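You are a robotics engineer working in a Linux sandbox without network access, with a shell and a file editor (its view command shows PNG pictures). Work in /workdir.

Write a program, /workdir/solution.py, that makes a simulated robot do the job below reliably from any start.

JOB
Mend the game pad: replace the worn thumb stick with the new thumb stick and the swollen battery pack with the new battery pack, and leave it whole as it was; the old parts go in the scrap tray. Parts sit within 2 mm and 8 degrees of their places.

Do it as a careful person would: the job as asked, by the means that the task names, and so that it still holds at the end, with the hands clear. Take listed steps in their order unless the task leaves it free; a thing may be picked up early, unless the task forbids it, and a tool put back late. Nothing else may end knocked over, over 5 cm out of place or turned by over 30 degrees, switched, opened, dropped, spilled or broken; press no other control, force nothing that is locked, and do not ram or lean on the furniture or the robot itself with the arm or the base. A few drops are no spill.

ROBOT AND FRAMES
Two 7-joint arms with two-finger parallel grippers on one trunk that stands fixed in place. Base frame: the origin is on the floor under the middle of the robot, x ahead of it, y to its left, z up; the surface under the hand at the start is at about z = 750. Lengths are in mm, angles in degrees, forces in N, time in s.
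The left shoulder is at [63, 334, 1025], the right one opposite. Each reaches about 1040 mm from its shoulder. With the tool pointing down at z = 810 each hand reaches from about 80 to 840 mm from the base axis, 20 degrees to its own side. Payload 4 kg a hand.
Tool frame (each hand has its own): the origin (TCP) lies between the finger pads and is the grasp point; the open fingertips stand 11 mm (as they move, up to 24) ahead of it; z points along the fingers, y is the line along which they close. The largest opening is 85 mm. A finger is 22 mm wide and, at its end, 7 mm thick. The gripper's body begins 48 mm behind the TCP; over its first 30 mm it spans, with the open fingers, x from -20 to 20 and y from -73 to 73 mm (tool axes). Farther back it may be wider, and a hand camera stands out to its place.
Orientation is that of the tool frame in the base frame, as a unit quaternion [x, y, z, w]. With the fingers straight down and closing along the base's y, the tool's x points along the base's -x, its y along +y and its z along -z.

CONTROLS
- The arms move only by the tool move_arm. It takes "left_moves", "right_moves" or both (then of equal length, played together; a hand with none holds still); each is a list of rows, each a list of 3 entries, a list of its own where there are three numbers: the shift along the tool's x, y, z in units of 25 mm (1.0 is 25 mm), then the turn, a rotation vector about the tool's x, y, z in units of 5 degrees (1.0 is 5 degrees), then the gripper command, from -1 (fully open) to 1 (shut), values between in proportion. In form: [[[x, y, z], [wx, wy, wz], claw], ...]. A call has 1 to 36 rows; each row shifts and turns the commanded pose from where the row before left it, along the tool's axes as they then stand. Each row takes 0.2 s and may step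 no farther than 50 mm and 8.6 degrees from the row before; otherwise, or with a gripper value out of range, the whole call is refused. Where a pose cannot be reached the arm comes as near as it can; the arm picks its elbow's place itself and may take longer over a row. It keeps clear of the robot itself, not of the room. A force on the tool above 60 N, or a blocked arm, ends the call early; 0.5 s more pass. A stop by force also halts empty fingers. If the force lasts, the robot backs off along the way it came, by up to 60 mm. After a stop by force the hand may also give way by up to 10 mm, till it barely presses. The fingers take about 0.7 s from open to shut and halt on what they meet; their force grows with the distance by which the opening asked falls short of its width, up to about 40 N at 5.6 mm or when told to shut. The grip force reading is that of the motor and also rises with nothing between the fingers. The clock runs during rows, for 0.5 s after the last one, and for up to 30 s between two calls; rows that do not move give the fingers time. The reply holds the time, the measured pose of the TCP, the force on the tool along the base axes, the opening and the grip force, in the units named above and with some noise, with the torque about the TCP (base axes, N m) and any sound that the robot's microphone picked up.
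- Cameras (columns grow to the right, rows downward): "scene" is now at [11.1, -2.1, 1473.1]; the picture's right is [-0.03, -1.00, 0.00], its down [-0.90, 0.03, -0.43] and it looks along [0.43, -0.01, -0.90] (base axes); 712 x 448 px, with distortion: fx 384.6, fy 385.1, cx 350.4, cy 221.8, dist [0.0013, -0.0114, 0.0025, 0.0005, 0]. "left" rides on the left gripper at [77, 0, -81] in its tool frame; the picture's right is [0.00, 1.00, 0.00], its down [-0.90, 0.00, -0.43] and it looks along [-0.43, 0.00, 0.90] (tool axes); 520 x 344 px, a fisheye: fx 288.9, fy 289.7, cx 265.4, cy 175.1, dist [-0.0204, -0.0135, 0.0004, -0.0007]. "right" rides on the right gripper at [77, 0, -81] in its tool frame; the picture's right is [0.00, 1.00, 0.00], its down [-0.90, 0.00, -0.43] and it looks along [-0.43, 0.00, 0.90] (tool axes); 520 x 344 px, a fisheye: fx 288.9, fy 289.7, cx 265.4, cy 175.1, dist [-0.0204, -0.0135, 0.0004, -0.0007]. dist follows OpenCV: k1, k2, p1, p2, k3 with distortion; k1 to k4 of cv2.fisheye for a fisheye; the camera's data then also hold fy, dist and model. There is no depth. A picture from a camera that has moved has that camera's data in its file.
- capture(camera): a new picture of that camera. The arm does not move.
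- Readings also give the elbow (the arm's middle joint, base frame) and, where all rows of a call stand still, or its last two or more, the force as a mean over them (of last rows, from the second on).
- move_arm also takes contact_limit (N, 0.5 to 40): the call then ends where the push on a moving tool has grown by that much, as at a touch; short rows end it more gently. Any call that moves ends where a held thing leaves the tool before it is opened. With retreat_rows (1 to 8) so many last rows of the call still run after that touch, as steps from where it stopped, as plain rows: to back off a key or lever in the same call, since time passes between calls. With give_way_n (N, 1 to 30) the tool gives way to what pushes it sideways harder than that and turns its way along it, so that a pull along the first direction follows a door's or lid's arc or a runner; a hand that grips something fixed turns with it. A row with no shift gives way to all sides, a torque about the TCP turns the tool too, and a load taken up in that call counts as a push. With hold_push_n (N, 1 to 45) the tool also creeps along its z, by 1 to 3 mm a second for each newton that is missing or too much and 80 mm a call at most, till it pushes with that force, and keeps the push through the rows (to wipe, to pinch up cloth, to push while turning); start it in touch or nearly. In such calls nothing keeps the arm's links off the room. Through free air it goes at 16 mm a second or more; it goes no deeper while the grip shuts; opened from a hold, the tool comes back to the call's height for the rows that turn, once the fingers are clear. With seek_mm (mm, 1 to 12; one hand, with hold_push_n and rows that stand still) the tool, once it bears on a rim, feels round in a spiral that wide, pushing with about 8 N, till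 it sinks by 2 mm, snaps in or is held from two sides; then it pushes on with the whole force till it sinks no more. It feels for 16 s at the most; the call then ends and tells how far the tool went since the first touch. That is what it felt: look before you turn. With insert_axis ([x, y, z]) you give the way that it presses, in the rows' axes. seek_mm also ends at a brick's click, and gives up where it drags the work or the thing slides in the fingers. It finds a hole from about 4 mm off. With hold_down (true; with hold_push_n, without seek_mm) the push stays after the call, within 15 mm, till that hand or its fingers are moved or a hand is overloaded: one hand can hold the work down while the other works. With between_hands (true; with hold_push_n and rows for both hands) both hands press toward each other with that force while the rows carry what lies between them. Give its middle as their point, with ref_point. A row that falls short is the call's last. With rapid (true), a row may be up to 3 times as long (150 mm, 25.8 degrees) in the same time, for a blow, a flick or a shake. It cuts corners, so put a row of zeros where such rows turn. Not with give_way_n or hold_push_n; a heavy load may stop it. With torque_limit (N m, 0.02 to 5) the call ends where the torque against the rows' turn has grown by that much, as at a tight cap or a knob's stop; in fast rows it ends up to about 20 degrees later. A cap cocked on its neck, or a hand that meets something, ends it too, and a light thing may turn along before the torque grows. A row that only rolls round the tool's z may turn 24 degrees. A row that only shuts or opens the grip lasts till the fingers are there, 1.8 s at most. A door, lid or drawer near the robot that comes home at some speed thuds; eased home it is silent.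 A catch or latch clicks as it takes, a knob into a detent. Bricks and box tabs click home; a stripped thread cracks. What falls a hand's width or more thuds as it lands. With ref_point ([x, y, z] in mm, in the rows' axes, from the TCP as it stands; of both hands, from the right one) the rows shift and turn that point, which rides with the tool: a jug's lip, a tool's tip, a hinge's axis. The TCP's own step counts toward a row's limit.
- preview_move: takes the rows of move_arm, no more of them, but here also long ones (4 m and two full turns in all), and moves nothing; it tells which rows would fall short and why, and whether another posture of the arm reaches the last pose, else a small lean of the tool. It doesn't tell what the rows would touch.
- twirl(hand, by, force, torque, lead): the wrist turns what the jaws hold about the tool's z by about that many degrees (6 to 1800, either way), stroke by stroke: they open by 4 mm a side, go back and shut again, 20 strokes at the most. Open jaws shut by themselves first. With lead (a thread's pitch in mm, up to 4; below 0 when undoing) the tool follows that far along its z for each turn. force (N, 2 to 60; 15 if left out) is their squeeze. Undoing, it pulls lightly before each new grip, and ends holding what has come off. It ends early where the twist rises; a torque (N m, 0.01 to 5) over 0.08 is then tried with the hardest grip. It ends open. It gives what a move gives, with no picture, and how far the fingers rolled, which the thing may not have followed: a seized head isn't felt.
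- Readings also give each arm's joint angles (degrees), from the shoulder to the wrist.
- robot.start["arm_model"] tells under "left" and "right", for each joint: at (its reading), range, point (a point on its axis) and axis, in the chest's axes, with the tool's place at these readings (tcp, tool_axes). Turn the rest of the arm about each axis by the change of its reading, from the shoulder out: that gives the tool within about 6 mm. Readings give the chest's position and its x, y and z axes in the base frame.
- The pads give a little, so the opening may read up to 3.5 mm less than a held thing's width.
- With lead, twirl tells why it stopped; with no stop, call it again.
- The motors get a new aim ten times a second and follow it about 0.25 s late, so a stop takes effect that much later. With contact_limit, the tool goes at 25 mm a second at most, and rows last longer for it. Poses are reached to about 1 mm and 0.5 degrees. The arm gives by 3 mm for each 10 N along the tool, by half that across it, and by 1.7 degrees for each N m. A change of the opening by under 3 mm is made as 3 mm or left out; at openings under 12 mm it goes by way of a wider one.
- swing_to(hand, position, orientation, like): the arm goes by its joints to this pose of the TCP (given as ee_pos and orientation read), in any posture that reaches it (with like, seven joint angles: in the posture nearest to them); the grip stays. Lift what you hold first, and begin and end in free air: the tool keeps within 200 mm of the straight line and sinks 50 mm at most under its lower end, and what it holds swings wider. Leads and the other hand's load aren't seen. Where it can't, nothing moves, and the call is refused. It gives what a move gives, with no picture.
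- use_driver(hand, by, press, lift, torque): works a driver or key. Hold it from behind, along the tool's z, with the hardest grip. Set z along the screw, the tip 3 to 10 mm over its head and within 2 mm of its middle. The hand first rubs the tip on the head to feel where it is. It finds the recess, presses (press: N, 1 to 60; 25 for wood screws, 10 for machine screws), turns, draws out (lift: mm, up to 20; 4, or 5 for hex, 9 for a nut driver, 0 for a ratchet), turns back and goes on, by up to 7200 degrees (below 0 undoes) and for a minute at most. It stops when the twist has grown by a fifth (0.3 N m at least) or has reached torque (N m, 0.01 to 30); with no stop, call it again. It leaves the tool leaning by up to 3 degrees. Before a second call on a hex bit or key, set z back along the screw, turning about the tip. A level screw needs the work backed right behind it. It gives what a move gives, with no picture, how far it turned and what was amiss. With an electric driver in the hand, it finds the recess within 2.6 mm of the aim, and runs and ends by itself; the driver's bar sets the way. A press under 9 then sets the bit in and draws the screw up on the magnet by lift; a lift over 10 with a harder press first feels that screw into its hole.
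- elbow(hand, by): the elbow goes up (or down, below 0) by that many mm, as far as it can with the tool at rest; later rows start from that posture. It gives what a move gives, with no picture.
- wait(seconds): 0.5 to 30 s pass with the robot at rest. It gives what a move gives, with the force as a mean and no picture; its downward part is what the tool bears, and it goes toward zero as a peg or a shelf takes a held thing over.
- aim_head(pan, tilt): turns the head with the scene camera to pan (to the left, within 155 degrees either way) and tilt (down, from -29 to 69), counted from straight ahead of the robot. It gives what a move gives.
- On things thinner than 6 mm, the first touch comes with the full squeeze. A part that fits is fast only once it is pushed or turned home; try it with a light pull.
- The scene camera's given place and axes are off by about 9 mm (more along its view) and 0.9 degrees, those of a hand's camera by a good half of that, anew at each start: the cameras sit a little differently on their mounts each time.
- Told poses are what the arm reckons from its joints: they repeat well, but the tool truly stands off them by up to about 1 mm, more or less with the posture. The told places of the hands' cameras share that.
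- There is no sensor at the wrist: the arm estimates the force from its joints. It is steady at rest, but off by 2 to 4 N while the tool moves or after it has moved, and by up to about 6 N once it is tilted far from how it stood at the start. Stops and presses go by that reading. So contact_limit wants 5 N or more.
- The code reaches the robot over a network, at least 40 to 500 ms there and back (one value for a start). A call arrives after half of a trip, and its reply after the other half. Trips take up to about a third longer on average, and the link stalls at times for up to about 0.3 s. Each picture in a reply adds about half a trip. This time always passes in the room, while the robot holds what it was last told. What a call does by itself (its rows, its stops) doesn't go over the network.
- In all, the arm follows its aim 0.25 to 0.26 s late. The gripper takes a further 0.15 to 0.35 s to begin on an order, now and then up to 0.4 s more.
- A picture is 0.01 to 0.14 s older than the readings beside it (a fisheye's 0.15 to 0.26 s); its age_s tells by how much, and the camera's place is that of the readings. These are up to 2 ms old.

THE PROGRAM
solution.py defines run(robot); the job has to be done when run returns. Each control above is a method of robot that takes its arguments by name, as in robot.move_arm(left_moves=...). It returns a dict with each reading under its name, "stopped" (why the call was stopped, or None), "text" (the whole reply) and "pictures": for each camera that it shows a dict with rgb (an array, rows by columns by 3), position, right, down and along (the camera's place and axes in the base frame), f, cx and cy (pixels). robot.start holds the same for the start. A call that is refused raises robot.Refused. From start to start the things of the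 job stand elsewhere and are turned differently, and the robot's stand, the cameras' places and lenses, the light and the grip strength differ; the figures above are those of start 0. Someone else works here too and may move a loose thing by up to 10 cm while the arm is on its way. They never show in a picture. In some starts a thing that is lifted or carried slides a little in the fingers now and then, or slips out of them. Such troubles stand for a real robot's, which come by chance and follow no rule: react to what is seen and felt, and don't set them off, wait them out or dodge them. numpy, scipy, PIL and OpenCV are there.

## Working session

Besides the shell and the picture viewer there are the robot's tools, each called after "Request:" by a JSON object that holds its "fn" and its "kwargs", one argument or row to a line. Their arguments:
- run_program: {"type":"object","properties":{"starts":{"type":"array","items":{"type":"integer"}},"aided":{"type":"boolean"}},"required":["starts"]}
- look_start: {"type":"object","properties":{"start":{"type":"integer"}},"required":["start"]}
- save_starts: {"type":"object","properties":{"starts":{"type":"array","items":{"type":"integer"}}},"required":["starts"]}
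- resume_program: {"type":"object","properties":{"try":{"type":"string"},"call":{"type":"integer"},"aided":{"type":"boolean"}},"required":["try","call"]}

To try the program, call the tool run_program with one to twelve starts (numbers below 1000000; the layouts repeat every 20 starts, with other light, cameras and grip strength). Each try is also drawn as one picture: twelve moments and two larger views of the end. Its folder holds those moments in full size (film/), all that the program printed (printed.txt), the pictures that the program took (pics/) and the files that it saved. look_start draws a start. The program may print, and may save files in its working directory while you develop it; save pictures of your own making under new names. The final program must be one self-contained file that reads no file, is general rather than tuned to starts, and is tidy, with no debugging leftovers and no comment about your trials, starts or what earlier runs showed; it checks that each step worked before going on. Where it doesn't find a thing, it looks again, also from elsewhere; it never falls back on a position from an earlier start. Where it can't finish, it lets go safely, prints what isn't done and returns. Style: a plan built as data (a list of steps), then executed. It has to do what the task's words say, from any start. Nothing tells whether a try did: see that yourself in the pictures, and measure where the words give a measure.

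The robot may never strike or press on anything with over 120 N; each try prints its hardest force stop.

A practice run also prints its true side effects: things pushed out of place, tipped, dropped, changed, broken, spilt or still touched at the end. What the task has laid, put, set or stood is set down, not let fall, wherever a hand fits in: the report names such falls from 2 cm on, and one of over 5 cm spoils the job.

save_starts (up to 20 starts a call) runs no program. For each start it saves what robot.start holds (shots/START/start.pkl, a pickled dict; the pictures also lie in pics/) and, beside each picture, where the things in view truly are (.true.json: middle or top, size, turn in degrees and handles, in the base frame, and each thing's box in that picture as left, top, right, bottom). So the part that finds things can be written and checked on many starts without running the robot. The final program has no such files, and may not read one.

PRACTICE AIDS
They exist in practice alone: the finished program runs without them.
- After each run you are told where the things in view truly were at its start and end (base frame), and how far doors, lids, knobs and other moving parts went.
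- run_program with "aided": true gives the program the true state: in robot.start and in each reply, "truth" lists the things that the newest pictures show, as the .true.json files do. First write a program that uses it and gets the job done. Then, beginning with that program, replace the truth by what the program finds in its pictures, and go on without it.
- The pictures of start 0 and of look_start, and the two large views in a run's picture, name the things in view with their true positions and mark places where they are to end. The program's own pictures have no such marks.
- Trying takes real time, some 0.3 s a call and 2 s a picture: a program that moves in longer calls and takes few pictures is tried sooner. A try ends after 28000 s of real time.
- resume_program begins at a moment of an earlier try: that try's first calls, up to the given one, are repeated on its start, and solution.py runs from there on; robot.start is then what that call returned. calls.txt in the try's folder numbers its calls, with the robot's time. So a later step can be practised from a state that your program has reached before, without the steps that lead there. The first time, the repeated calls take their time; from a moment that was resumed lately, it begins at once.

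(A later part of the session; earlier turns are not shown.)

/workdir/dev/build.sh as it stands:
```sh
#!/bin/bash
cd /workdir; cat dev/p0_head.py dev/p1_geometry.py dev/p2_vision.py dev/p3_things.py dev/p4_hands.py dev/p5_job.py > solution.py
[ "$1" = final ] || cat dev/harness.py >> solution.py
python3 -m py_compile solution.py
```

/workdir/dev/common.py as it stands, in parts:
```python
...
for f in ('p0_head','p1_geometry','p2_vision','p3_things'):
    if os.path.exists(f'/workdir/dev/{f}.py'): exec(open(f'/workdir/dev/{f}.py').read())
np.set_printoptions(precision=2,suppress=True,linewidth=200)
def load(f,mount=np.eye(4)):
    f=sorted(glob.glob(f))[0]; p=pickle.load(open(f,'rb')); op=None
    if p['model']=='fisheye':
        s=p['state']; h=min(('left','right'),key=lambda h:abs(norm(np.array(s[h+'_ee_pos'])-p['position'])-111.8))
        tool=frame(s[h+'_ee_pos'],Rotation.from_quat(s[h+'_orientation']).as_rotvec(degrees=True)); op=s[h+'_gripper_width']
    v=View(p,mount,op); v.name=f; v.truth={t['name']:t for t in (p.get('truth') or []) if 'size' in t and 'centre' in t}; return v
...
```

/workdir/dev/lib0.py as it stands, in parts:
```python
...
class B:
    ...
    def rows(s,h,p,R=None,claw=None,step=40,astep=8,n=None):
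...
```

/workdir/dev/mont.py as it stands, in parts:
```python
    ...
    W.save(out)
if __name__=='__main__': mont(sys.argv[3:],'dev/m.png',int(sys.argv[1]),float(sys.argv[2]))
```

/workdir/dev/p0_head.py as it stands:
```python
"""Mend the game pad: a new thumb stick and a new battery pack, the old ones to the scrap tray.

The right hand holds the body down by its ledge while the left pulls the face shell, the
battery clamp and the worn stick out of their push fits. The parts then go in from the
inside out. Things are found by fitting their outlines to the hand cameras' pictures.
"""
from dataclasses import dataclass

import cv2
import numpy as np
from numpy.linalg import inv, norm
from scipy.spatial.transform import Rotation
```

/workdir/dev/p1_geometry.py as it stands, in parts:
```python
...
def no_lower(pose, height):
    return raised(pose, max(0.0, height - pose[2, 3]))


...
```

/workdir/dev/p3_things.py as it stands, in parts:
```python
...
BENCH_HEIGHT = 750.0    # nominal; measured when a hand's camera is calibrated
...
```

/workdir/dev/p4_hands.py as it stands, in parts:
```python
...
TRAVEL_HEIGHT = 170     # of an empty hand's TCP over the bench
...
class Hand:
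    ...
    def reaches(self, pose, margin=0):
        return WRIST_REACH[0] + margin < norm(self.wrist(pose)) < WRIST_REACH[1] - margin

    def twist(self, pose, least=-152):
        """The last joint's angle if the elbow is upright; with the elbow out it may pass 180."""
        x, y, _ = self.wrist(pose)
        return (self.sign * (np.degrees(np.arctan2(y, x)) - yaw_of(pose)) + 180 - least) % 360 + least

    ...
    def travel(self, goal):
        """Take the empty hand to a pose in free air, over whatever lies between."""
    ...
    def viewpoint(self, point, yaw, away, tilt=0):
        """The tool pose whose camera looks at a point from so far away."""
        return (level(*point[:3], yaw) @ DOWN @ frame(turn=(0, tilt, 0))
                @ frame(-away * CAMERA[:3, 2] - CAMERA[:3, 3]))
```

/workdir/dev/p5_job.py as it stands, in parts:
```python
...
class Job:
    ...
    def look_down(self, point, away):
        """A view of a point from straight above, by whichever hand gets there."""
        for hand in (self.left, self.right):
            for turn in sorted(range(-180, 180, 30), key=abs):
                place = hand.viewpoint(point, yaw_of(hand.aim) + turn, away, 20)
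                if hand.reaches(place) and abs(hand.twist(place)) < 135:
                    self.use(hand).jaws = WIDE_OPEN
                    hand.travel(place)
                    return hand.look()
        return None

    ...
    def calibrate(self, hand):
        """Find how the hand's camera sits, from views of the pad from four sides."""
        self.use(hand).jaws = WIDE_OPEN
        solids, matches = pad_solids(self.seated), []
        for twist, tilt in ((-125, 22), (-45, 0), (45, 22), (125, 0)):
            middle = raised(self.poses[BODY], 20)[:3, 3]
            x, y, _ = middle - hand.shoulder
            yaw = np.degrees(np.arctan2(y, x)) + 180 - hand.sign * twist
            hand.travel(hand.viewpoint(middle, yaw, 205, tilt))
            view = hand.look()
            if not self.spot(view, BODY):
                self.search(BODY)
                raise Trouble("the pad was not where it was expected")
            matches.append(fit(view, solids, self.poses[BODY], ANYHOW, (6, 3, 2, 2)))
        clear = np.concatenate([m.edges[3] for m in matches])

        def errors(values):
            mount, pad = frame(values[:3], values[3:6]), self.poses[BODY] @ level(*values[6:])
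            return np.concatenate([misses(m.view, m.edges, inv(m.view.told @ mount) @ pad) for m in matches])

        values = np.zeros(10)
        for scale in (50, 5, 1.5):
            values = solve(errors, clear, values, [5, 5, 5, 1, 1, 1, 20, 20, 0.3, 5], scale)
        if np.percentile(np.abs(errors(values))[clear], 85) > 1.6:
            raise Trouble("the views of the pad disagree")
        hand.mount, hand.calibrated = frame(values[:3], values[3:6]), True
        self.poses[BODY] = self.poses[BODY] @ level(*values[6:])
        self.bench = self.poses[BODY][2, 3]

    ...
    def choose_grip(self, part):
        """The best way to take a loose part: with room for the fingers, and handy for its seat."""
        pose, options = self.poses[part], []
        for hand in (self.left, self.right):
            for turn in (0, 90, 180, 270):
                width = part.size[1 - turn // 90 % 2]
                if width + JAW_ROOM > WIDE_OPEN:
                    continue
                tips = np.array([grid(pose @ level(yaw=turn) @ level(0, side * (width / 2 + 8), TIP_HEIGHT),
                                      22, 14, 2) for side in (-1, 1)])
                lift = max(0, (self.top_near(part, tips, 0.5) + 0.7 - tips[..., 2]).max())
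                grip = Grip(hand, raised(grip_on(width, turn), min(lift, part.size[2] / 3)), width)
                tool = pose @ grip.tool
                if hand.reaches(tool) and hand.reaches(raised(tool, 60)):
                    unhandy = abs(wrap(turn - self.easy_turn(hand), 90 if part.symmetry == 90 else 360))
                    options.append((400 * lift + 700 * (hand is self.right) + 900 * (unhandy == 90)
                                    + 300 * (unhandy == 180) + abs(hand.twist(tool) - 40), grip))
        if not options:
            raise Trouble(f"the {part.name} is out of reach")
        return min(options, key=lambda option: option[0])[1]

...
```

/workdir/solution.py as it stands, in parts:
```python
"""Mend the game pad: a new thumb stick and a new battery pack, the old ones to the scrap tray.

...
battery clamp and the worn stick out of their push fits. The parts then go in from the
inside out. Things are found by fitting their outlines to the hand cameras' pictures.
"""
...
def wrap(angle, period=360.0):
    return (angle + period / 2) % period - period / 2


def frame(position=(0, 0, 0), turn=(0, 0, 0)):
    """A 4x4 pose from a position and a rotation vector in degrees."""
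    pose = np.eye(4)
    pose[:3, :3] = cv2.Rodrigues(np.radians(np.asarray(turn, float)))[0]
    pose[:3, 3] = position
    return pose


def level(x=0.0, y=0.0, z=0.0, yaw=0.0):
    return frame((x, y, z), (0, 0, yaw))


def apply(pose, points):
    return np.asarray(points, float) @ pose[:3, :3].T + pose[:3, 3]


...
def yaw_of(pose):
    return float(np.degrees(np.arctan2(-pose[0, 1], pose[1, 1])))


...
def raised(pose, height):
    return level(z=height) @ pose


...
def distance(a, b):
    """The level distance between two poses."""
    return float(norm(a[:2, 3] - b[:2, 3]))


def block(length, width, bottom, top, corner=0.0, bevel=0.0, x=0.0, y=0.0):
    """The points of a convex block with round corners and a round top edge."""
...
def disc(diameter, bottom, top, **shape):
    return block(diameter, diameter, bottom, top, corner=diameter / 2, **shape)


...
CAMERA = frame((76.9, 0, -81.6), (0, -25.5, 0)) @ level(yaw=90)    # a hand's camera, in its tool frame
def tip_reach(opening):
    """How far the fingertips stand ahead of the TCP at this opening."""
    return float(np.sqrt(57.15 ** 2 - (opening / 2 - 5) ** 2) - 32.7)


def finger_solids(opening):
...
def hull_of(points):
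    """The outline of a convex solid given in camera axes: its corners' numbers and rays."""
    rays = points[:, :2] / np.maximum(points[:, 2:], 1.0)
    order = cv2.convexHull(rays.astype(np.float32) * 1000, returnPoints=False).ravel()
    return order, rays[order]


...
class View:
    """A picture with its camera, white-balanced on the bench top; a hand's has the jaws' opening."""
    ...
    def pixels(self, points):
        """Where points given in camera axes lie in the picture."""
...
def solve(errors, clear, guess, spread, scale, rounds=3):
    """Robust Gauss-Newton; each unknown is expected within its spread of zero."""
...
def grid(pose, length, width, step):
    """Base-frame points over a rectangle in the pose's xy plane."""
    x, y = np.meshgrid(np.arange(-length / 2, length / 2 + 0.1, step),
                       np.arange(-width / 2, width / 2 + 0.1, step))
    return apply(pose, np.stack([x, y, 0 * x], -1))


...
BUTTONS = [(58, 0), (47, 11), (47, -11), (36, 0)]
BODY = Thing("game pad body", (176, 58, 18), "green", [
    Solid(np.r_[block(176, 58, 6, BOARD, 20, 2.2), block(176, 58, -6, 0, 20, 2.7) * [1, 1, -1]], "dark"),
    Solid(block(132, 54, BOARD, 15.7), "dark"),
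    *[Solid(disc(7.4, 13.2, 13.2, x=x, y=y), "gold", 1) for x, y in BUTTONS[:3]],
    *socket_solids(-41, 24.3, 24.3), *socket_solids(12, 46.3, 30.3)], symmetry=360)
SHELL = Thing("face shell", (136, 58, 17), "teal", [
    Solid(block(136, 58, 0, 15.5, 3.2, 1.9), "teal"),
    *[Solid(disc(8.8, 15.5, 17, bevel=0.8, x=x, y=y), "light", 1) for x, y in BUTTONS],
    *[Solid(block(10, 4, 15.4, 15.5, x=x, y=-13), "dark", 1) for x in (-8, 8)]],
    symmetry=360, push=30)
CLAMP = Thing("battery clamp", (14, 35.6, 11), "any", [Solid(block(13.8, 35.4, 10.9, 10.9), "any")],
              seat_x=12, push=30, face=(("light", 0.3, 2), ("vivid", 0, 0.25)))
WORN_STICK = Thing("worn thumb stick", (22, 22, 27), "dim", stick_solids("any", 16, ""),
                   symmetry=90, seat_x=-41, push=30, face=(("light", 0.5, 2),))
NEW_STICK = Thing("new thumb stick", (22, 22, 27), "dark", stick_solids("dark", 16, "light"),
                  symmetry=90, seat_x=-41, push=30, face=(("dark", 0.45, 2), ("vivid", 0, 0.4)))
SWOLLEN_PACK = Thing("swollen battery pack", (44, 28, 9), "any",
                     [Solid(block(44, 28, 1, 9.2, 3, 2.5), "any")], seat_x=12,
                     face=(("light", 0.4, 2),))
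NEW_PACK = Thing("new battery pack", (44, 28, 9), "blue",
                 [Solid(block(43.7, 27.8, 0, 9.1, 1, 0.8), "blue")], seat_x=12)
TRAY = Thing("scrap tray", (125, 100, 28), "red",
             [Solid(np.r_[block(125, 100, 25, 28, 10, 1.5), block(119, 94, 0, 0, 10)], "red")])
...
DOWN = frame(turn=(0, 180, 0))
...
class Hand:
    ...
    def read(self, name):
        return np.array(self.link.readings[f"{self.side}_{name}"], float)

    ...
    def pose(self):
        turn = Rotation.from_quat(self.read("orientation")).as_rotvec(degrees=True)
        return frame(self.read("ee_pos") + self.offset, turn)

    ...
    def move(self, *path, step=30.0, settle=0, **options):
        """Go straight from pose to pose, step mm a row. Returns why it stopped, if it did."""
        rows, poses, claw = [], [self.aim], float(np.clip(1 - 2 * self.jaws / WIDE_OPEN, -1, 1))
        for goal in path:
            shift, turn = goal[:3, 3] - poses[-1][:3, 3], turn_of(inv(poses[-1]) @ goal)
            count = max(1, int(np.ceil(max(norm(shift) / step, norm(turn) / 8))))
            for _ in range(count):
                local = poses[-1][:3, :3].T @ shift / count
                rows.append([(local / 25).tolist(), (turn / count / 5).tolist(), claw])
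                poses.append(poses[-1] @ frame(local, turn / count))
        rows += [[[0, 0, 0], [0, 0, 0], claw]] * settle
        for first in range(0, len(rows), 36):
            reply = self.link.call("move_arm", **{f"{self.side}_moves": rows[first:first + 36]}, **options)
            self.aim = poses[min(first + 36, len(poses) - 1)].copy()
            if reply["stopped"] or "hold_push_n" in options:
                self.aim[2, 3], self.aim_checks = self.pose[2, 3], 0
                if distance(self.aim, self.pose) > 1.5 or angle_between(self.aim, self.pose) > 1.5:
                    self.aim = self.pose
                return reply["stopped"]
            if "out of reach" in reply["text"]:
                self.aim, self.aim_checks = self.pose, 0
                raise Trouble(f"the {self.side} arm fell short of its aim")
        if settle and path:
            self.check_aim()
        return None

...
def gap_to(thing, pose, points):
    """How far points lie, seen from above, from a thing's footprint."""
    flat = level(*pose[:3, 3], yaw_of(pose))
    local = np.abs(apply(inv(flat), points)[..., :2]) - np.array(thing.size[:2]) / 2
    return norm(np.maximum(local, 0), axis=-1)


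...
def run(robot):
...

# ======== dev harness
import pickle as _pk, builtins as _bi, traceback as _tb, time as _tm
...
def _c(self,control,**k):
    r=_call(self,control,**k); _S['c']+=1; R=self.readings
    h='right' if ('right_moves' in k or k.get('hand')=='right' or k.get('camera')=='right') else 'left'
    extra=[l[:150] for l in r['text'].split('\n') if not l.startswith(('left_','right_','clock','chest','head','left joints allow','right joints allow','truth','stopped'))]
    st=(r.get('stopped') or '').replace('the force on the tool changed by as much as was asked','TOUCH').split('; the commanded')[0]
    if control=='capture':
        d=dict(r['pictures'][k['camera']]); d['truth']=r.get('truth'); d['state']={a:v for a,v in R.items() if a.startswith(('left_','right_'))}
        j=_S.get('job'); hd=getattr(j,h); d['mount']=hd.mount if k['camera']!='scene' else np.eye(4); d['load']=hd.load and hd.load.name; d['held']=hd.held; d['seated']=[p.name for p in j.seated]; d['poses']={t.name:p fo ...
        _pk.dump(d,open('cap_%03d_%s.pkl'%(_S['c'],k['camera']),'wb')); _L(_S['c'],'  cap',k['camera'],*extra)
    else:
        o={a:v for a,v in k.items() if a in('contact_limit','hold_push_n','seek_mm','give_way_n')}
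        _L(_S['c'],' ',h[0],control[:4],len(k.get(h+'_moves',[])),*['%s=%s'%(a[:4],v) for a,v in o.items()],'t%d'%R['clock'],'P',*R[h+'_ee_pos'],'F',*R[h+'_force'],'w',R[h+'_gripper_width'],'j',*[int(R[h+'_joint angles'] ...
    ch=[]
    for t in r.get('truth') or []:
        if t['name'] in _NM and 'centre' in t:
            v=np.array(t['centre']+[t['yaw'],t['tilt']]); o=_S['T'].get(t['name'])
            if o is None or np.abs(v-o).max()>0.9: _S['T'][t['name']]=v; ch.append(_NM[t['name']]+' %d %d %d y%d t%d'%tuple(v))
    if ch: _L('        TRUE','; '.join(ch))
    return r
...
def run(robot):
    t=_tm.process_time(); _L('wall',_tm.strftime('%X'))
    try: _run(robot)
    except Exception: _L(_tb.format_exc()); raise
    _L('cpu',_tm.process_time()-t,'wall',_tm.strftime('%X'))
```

```bash
cd /workdir; cat > dev/mock.py <<'E'
"""Crude offline stand-in for the robot: python3 dev/mock.py FIRST LAST [p_slip p_move]"""
import sys,os,json,pickle,time,io,contextlib
sys.path.insert(0,'/workdir/dev'); from kin import Arm
src=open('/workdir/solution.py').read()
os.makedirs('/tmp/mock',exist_ok=True); os.chdir('/tmp/mock')
exec(src.split('# ======== dev harness')[0])
np.set_printoptions(precision=1,suppress=True)
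class Refused(Exception): pass
COL={BODY:[(70,72,80),(30,105,60)]+[(210,185,90)]*3+[(25,25,25)]*8,SHELL:[(45,140,128)]+[(225,222,210)]*4+[(70,70,70)]*2,CLAMP:[(165,167,170)],WORN_STICK:[(125,115,85),(90,90,90),(185,175,150)]+[(110,70,20)]*4,NEW_STICK:[(40,40,42),(30,30,30),(35,35,35)]+[(170,170,160)]*4,SWOLLEN_PACK:[(175,172,162)],NEW_PACK:[(50,110,200)],TRAY:[(190,60,55)]}
class Mock:
    Refused=Refused
    def __init__(s,n,ps=0,pm=0):
        s.r=np.random.default_rng(n); s.ps,s.pm=ps,pm; s.start=pickle.load(open(f'/workdir/shots/{n%20}/start.pkl','rb')); T={}
        for c in('scene','left','right'): T.update({t['name']:t for t in json.load(open(f'/workdir/shots/{n%20}/pics/000_{c}.true.json'))['things'] if 'size' in t and 'centre' in t})
        L=lambda k:level(*T[k]['centre'][:2],750,T[k]['yaw'])
        s.P={BODY:L('game pad body'),NEW_STICK:L('thumb stick'),NEW_PACK:L('battery pack'),TRAY:L('scrap tray')@level(yaw=90)}
        s.inpad=[SHELL,CLAMP,WORN_STICK,SWOLLEN_PACK]; s.fast=set(s.inpad[:3]); px,py,_=T['heating plate plug']['centre']; s.ex,s.ey=px-305,py-120
        s.clutter=[(level(px+85,py+280,750),120,200,80),(level(px,py,750),70,70,50),(level(px-10,py+490,750),15,190,17),(level(px+100,py+700,750),230,250,40)]
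        s.arm={h:Arm(s.start,h) for h in('left','right')}; s.q={h:np.array(s.start[h+'_joint angles']) for h in s.arm}
        s.T={h:frame(s.start[h+'_ee_pos'],Rotation.from_quat(s.start[h+'_orientation']).as_rotvec(degrees=True)) for h in s.arm}
        s.w={h:85. for h in s.arm}; s.load={h:None for h in s.arm}; s.t=0; s.n=0; s.notes=[]; s.pics=0
        s.mount={h:frame(s.r.normal(0,3,3),s.r.normal(0,.4,3)) for h in('left','right','scene')}; s.sync()
        for h in s.arm: s.start['pictures'][h]['position']=(s.T[h]@CAMERA)[:3,3]
    def sync(s):
        for p in s.inpad: s.P[p]=s.P[BODY]@p.seat
        for h,l in s.load.items():
            if l: s.P[l[0]]=s.T[h]@l[1]
    def note(s,x):
        if not s.notes or s.notes[-1][1]!=x: s.notes.append((s.n,x))
    def top(s,pts,skip):
        z=np.where((pts[:,0]>s.ex)&(pts[:,1]>s.ey),750.,0)
        for t,P in s.P.items():
            if t is not skip and not any(l and l[0] is t for l in s.load.values()):
                l=np.abs(apply(inv(P),pts)); h=t.size[2]+0*z
                if t is TRAY: h[(l[:,0]<58)&(l[:,1]<46)]=4
                if t is BODY: h[:]=13
                if t.symmetry==90 and skip is SHELL and t in s.inpad and distance(s.P[SHELL],s.P[BODY])<4: continue
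                z=np.maximum(z,np.where(gap_to(t,P,pts)==0,P[2,3]+h,0))
        for P,a,b,c in s.clutter:
            l=np.abs(apply(inv(P),pts)); z=np.maximum(z,np.where((l[:,0]<a/2)&(l[:,1]<b/2),750+c,0))
        return z
    def support(s,p,P):
        seat=s.P[BODY]@p.seat
        if distance(P,seat)<4 and abs(wrap(yaw_of(P)-yaw_of(seat),90 if p.symmetry==90 else 360))<5: return 763+(0 if distance(P,seat)<1.1 else 3)
        return s.top(grid(P,*p.size[:2],2).reshape(-1,3),p).max()
    def depth(s,h,T):
        w=s.w[h]; pts=np.concatenate([grid(T@level(0,k*(w/2+4),tip_reach(w)),22,6,3).reshape(-1,3) for k in(-1,1)]); l=s.load[h]
        d=(s.top(pts,l and l[0])-pts[:,2]).max()
        pts=apply(T,[[x,y,-48] for x in(-20,20) for y in(-73,0,73)]+[[100,0,-62],[60,0,-62]]); d=max(d,(s.top(pts,l and l[0])-pts[:,2]).max())
        if l: P=T@l[1]; d=max(d,s.support(l[0],P)-apply(P,block(*l[0].size[:2],0,9))[:,2].min())
        return d
    def ik(s,h,T):
        a,q=s.arm[h],s.q[h].copy(); W=np.ones(7)
        for _ in range(12):
            p,R,pt,ax=a.fk(q); e=np.r_[(T[:3,3]-p)/300,Rotation.from_matrix(T[:3,:3]@R.T).as_rotvec()]
            if norm(e)<2e-3: s.q[h]=q; return True
            J=np.r_[np.cross(ax,p-pt).T/300,ax.T]*W; q=q+np.degrees(J.T@np.linalg.solve(J@J.T+1e-4*np.eye(6),e))
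            W[(q<a.rng[:,0])|(q>a.rng[:,1])]=0; q=np.clip(q,*a.rng.T)
        return False
    def reply(s,dt,stopped=None,text='',**k):
        s.t+=dt+.9; s.n+=1; r=dict(stopped=stopped,text=text,clock=s.t,**k)
        for h in s.arm: r.update({h+'_ee_pos':np.round(s.T[h][:3,3],1),h+'_orientation':Rotation.from_matrix(s.T[h][:3,:3]).as_quat(),h+'_force':[0,0,0],h+'_gripper_width':round(s.w[h],1),h+'_joint angles':s.q[h]})
        if s.n>1500: raise SystemError('too long')
        return r
    def drop(s,h):
        p=s.load[h][0]; P=s.P[p]; s.load[h]=None; z=s.support(p,P)
        if P[2,3]-z>20: s.note('fall %s %d'%(p.name,P[2,3]-z))
        s.P[p]=level(*P[:2,3],z,yaw_of(P))
        if z==763 and distance(P,s.P[BODY]@p.seat)<1.1: s.inpad.append(p)
    def meddle(s):
        if s.r.random()<s.pm and all(T[2,3]>800 for T in s.T.values()):
            c=[t for t,P in s.P.items() if P[2,3]==750 and t is not TRAY]+[TRAY]*(WORN_STICK in s.inpad); t=c[s.r.integers(len(c))]
            for _ in range(30):
                P=level(*s.r.uniform(-70,70,2))@s.P[t]@level(yaw=s.r.uniform(-20,20))
                old=dict(s.P); [s.P.pop(p) for p in s.inpad if t is BODY]
                ok=(s.top(grid(P,t.size[0]+50,t.size[1]+50,5).reshape(-1,3),t)==750).all(); s.P=old
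                if ok: s.P[t]=P; s.sync(); s.note('MOVED '+t.name); break
    def move_arm(s,left_moves=None,right_moves=None,contact_limit=None,hold_push_n=None,**k):
        h='left' if left_moves else 'right'; rows=left_moves or right_moves; text=''; dt=0
        if len(rows)>36 or any(norm(r[0])>2 or norm(r[1])>1.72 for r in rows): raise Refused('rows')
        s.meddle(); want=(1-rows[0][2])*42.5
        if s.load[h] and want>s.w[h]: s.drop(h)
        if not s.load[h]:
            for p in sorted(s.P,key=lambda p:-p.size[1]):
                l=inv(s.T[h])@s.P[p]; yaw=round(yaw_of(inv(l))/90)*90; w=p.size[1-yaw//90%2]
                if want<w<s.w[h] and p not in(BODY,TRAY) and abs(l[0,3])<12 and abs(l[1,3])<8 and 0<l[2,3]-tip_reach(w)<min(p.size[2],16)-1:
                    g=level(yaw=yaw)@DOWN; l=frame([l[0,3],0,l[2,3]])@inv(g); s.load[h]=(p,l); want=w
                    if p in s.inpad: s.inpad.remove(p)
                    if p in s.fast: s.fast.remove(p); text+='heard: pop\n'
                    break
            s.w[h]=want
        for sh,tu,_ in rows:
            dt+=max(.2,norm(sh) if contact_limit else 0); T=s.T[h]@frame(np.array(sh)*25,np.array(tu)*5); l=s.load[h]
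            if not s.ik(h,T): s.note('reach %s %s'%(h,s.q[h][[2,3,6]])); return s.reply(dt,None,'out of reach')
            d=s.depth(h,T) if T[2,3]<900 else -99
            if hold_push_n:
                if d<2: s.T[h]=raised(T,d); s.sync()
                if l and l[0].push and hold_push_n>24 and l[0] not in s.fast and s.support(l[0],s.P[l[0]])==763: s.fast.add(l[0]); text+='heard: snap\n'
                continue
            if d>.3 and contact_limit: s.T[h]=raised(T,d); s.sync(); return s.reply(dt,'touch',text)
            if d>2: s.note('COLLISION %s %d'%(h,d//5*5))
            s.T[h]=T; s.sync()
            if l and d<-5 and s.r.random()<s.ps:
                if s.r.random()<.5: s.note('SLIDE '+l[0].name); s.load[h]=(l[0],frame((s.r.normal(0,.5),0,s.r.uniform(1,3)))@l[1]); s.sync()
                else: s.drop(h); s.w[h]=0; s.note('SLIP %s z%d'%(l[0].name,s.P[l[0]][2,3])); return s.reply(dt,'left the tool',text)
        return s.reply(dt,None,text)
    def swing_to(s,hand,position,orientation,like):
        s.meddle(); T=frame(position,Rotation.from_quat(orientation).as_rotvec(degrees=True)); q=s.q[hand]; s.q[hand]=np.clip(like,*s.arm[hand].rng.T)
        if not s.ik(hand,T): s.q[hand]=q; raise Refused('no posture')
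        s.T[hand]=T; return s.reply(1+np.abs(q-s.q[hand]).max()/22)
    def aim_head(s,**k): return s.reply(1)
    def wait(s,seconds): return s.reply(seconds)
    def capture(s,camera):
        s.pics+=1; pic=dict(s.start['pictures'][camera])
        if camera!='scene': C=s.T[camera]@CAMERA; pic.update(position=C[:3,3],right=C[:3,0],down=C[:3,1],along=C[:3,2])
        v=View(pic,s.mount[camera]); H,W=pic['rgb'].shape[:2]; im=np.full((3*H,3*W,3),(225,226,215),'u1'); I=inv(v.pose)
        def paint(pts,col):
            l=apply(I,pts); l=l[l[:,2]>3]
            if len(l)<3: return
            o,_=hull_of(l); r=l[np.r_[o,o[0]]]; r=np.concatenate([np.linspace(a,b,int(norm(a-b)/8)+2) for a,b in zip(r,r[1:])])
            cv2.fillPoly(im,[np.round((v.pixels(r)*3+1)*16).astype('i4')],col,cv2.LINE_8,4)
        paint(grid(level(s.ex-150,0,750),300,1600,20).reshape(-1,3),(70,70,75)); paint(grid(level(500,s.ey-200,750),900,400,20).reshape(-1,3),(150,135,105))
        for P,a,b,c in s.clutter: paint(apply(P,block(a,b,0,c)),(120,120,115))
        items=[(apply(P,so.points),c,so.layer*3*(t is BODY)+(2 if so.facing is not None else 0)) for t,P in s.P.items() for so,c in zip(t.solids,COL[t]) if so.facing is None or np.dot(so.facing,apply(inv(P),v.pose[:3,3])-so.points[0])>0]
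        items+=[(apply(s.P[NEW_PACK],block(a,4,9.2,9.2,y=y)),(130,170,230),0) for a,y in((34,5.5),(14,-5.5))]+[(apply(s.P[SWOLLEN_PACK],disc(10,9.5,9.5,x=11,y=-5)),(190,140,50),0),(apply(s.P[BODY],block(134,56,13,15.6)),(25,25,25),0)]
        for pts,c,b in sorted(items,key=lambda i:i[0][:,2].max()+i[2]): paint(pts,c)
        for h in s.arm:
            for f in finger_solids(s.w[h]): paint(apply(s.T[h],f),(55,55,55))
        pic['rgb']=np.clip(cv2.resize(im,(W,H),interpolation=cv2.INTER_AREA)+s.r.normal(0,1.5,(H,W,3)),0,255).astype('u1')
        return s.reply(0,pictures={camera:pic})
if __name__=='__main__':
  for n in range(int(sys.argv[1]),int(sys.argv[2])+1):
    m=Mock(n,*map(float,sys.argv[3:])); t0=time.time(); out=[]
    import builtins
    print=lambda *a: m.note('"'+' '.join(a)[-75:])
    if os.environ.get('LOG'): exec('#'+src.split('# ======== dev harness')[1])
    run(m); print=builtins.print
    ok=m.fast=={SHELL,CLAMP,NEW_STICK} and NEW_PACK in m.inpad and all(m.P[p][2,3]==754 for p in(WORN_STICK,SWOLLEN_PACK))
    print(n,'OK' if ok else 'FAIL','t%d calls %d pics %d real %d'%(m.t,m.n,m.pics,time.time()-t0),*['\n    %d %s'%x for x in m.notes[:int(os.environ.get('N',7))]],flush=True)
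E
timeout 560 python3 dev/mock.py 0 3
```

```text
0 FAIL t458 calls 182 pics 58 real 26 
    71 "ap the worn thumb stick: the worn thumb stick is not to be seen in the tray 
    94 "scrap the worn thumb stick: the worn thumb stick is not to be seen 
    182 "; put the battery clamp back; put the face shell back; take the hands clear
1 FAIL t454 calls 180 pics 58 real 29 
    69 "ap the worn thumb stick: the worn thumb stick is not to be seen in the tray 
    92 "scrap the worn thumb stick: the worn thumb stick is not to be seen 
    180 "; put the battery clamp back; put the face shell back; take the hands clear
2 FAIL t448 calls 178 pics 58 real 25 
    67 "ap the worn thumb stick: the worn thumb stick is not to be seen in the tray 
    90 "scrap the worn thumb stick: the worn thumb stick is not to be seen 
    178 "; put the battery clamp back; put the face shell back; take the hands clear
3 FAIL t42 calls 16 pics 6 real 4 
    6 "find the things: swing_to was refused: no posture 
    16 "; put the battery clamp back; put the face shell back; take the hands clear
```

```bash
cd /workdir; python3 - <<'E'
s=open('dev/mock.py').read()
s=s.replace("so.layer*3*(t is BODY)+","so.layer*3*(t is BODY)-24*(t is TRAY)+")
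open('dev/mock.py','w').write(s)
s=open('dev/p5_job.py').read()
s=s.replace('''        for twist, tilt in ((-125, 22), (-45, 0), (45, 22), (125, 0)):''','''        for twist, tilt in ((-125, 22), (-45, 0), (45, 22), (125, 0)):''')
s=s.replace('''            hand.travel(hand.viewpoint(middle, yaw, 205, tilt))
''','''            places = [hand.viewpoint(middle, yaw, 205, t) for t in (tilt, 22 - tilt, -12)]
            hand.travel(max(places, key=hand.reaches_from_above))
''')
s=s.replace("if hand.reaches(place) and abs","if hand.reaches_from_above(place) and abs")
s=s.replace("if hand.reaches(tool) and hand.reaches(raised(tool, 60)):","if hand.reaches_from_above(tool):")
open('dev/p5_job.py','w').write(s)
s=open('dev/p4_hands.py').read()
s=s.replace('''    def twist(self''','''    def reaches_from_above(self, pose):
        return self.reaches(pose) and self.reaches(no_lower(pose, BENCH_HEIGHT + TRAVEL_HEIGHT))

    def twist(self''')
open('dev/p4_hands.py','w').write(s)
E
dev/build.sh; export OMP_NUM_THREADS=1; (timeout 560 python3 dev/mock.py 0 9 > /tmp/a.txt 2>&1 &) ; timeout 560 python3 dev/mock.py 10 19 2>&1 | tail -60; sleep 15; cat /tmp/a.txt
```

```text
10 OK t383 calls 167 pics 36 real 14 
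    167 "The game pad is mended.
11 OK t397 calls 170 pics 38 real 18 
    170 "The game pad is mended.
12 OK t371 calls 159 pics 36 real 16 
    159 "The game pad is mended.
13 FAIL t223 calls 80 pics 24 real 17 
    15 "find the things: the pad was not where it was expected 
    80 "; put the battery clamp back; put the face shell back; take the hands clear
14 OK t403 calls 165 pics 36 real 14 
    165 "The game pad is mended.
15 FAIL t240 calls 100 pics 21 real 7 
    100 "fit the new battery pack: the new battery pack is out of reach 
    100 "; put the battery clamp back; put the face shell back; take the hands clear
16 OK t383 calls 159 pics 36 real 13 
    159 "The game pad is mended.
17 OK t366 calls 159 pics 36 real 13 
    159 "The game pad is mended.
18 OK t370 calls 159 pics 36 real 12 
    159 "The game pad is mended.
19 OK t395 calls 167 pics 36 real 13 
    167 "The game pad is mended.
0 OK t451 calls 187 pics 40 real 18 
    187 "The game pad is mended.
1 OK t393 calls 163 pics 36 real 17 
    163 "The game pad is mended.
2 OK t375 calls 159 pics 36 real 16 
    159 "The game pad is mended.
3 OK t496 calls 206 pics 51 real 25 
    11 "find the things: the pad was not where it was expected 
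    206 "The game pad is mended.
4 FAIL t157 calls 56 pics 18 real 9 
    11 "find the things: the pad was not where it was expected 
    56 "; put the battery clamp back; put the face shell back; take the hands clear
5 OK t366 calls 163 pics 36 real 11 
    163 "The game pad is mended.
6 FAIL t165 calls 58 pics 19 real 13 
    11 "find the things: the pad was not where it was expected 
    58 "; put the battery clamp back; put the face shell back; take the hands clear
7 OK t356 calls 159 pics 36 real 12 
    159 "The game pad is mended.
8 OK t357 calls 159 pics 36 real 12 
    159 "The game pad is mended.
9 OK t390 calls 167 pics 36 real 15 
    167 "The game pad is mended.
```

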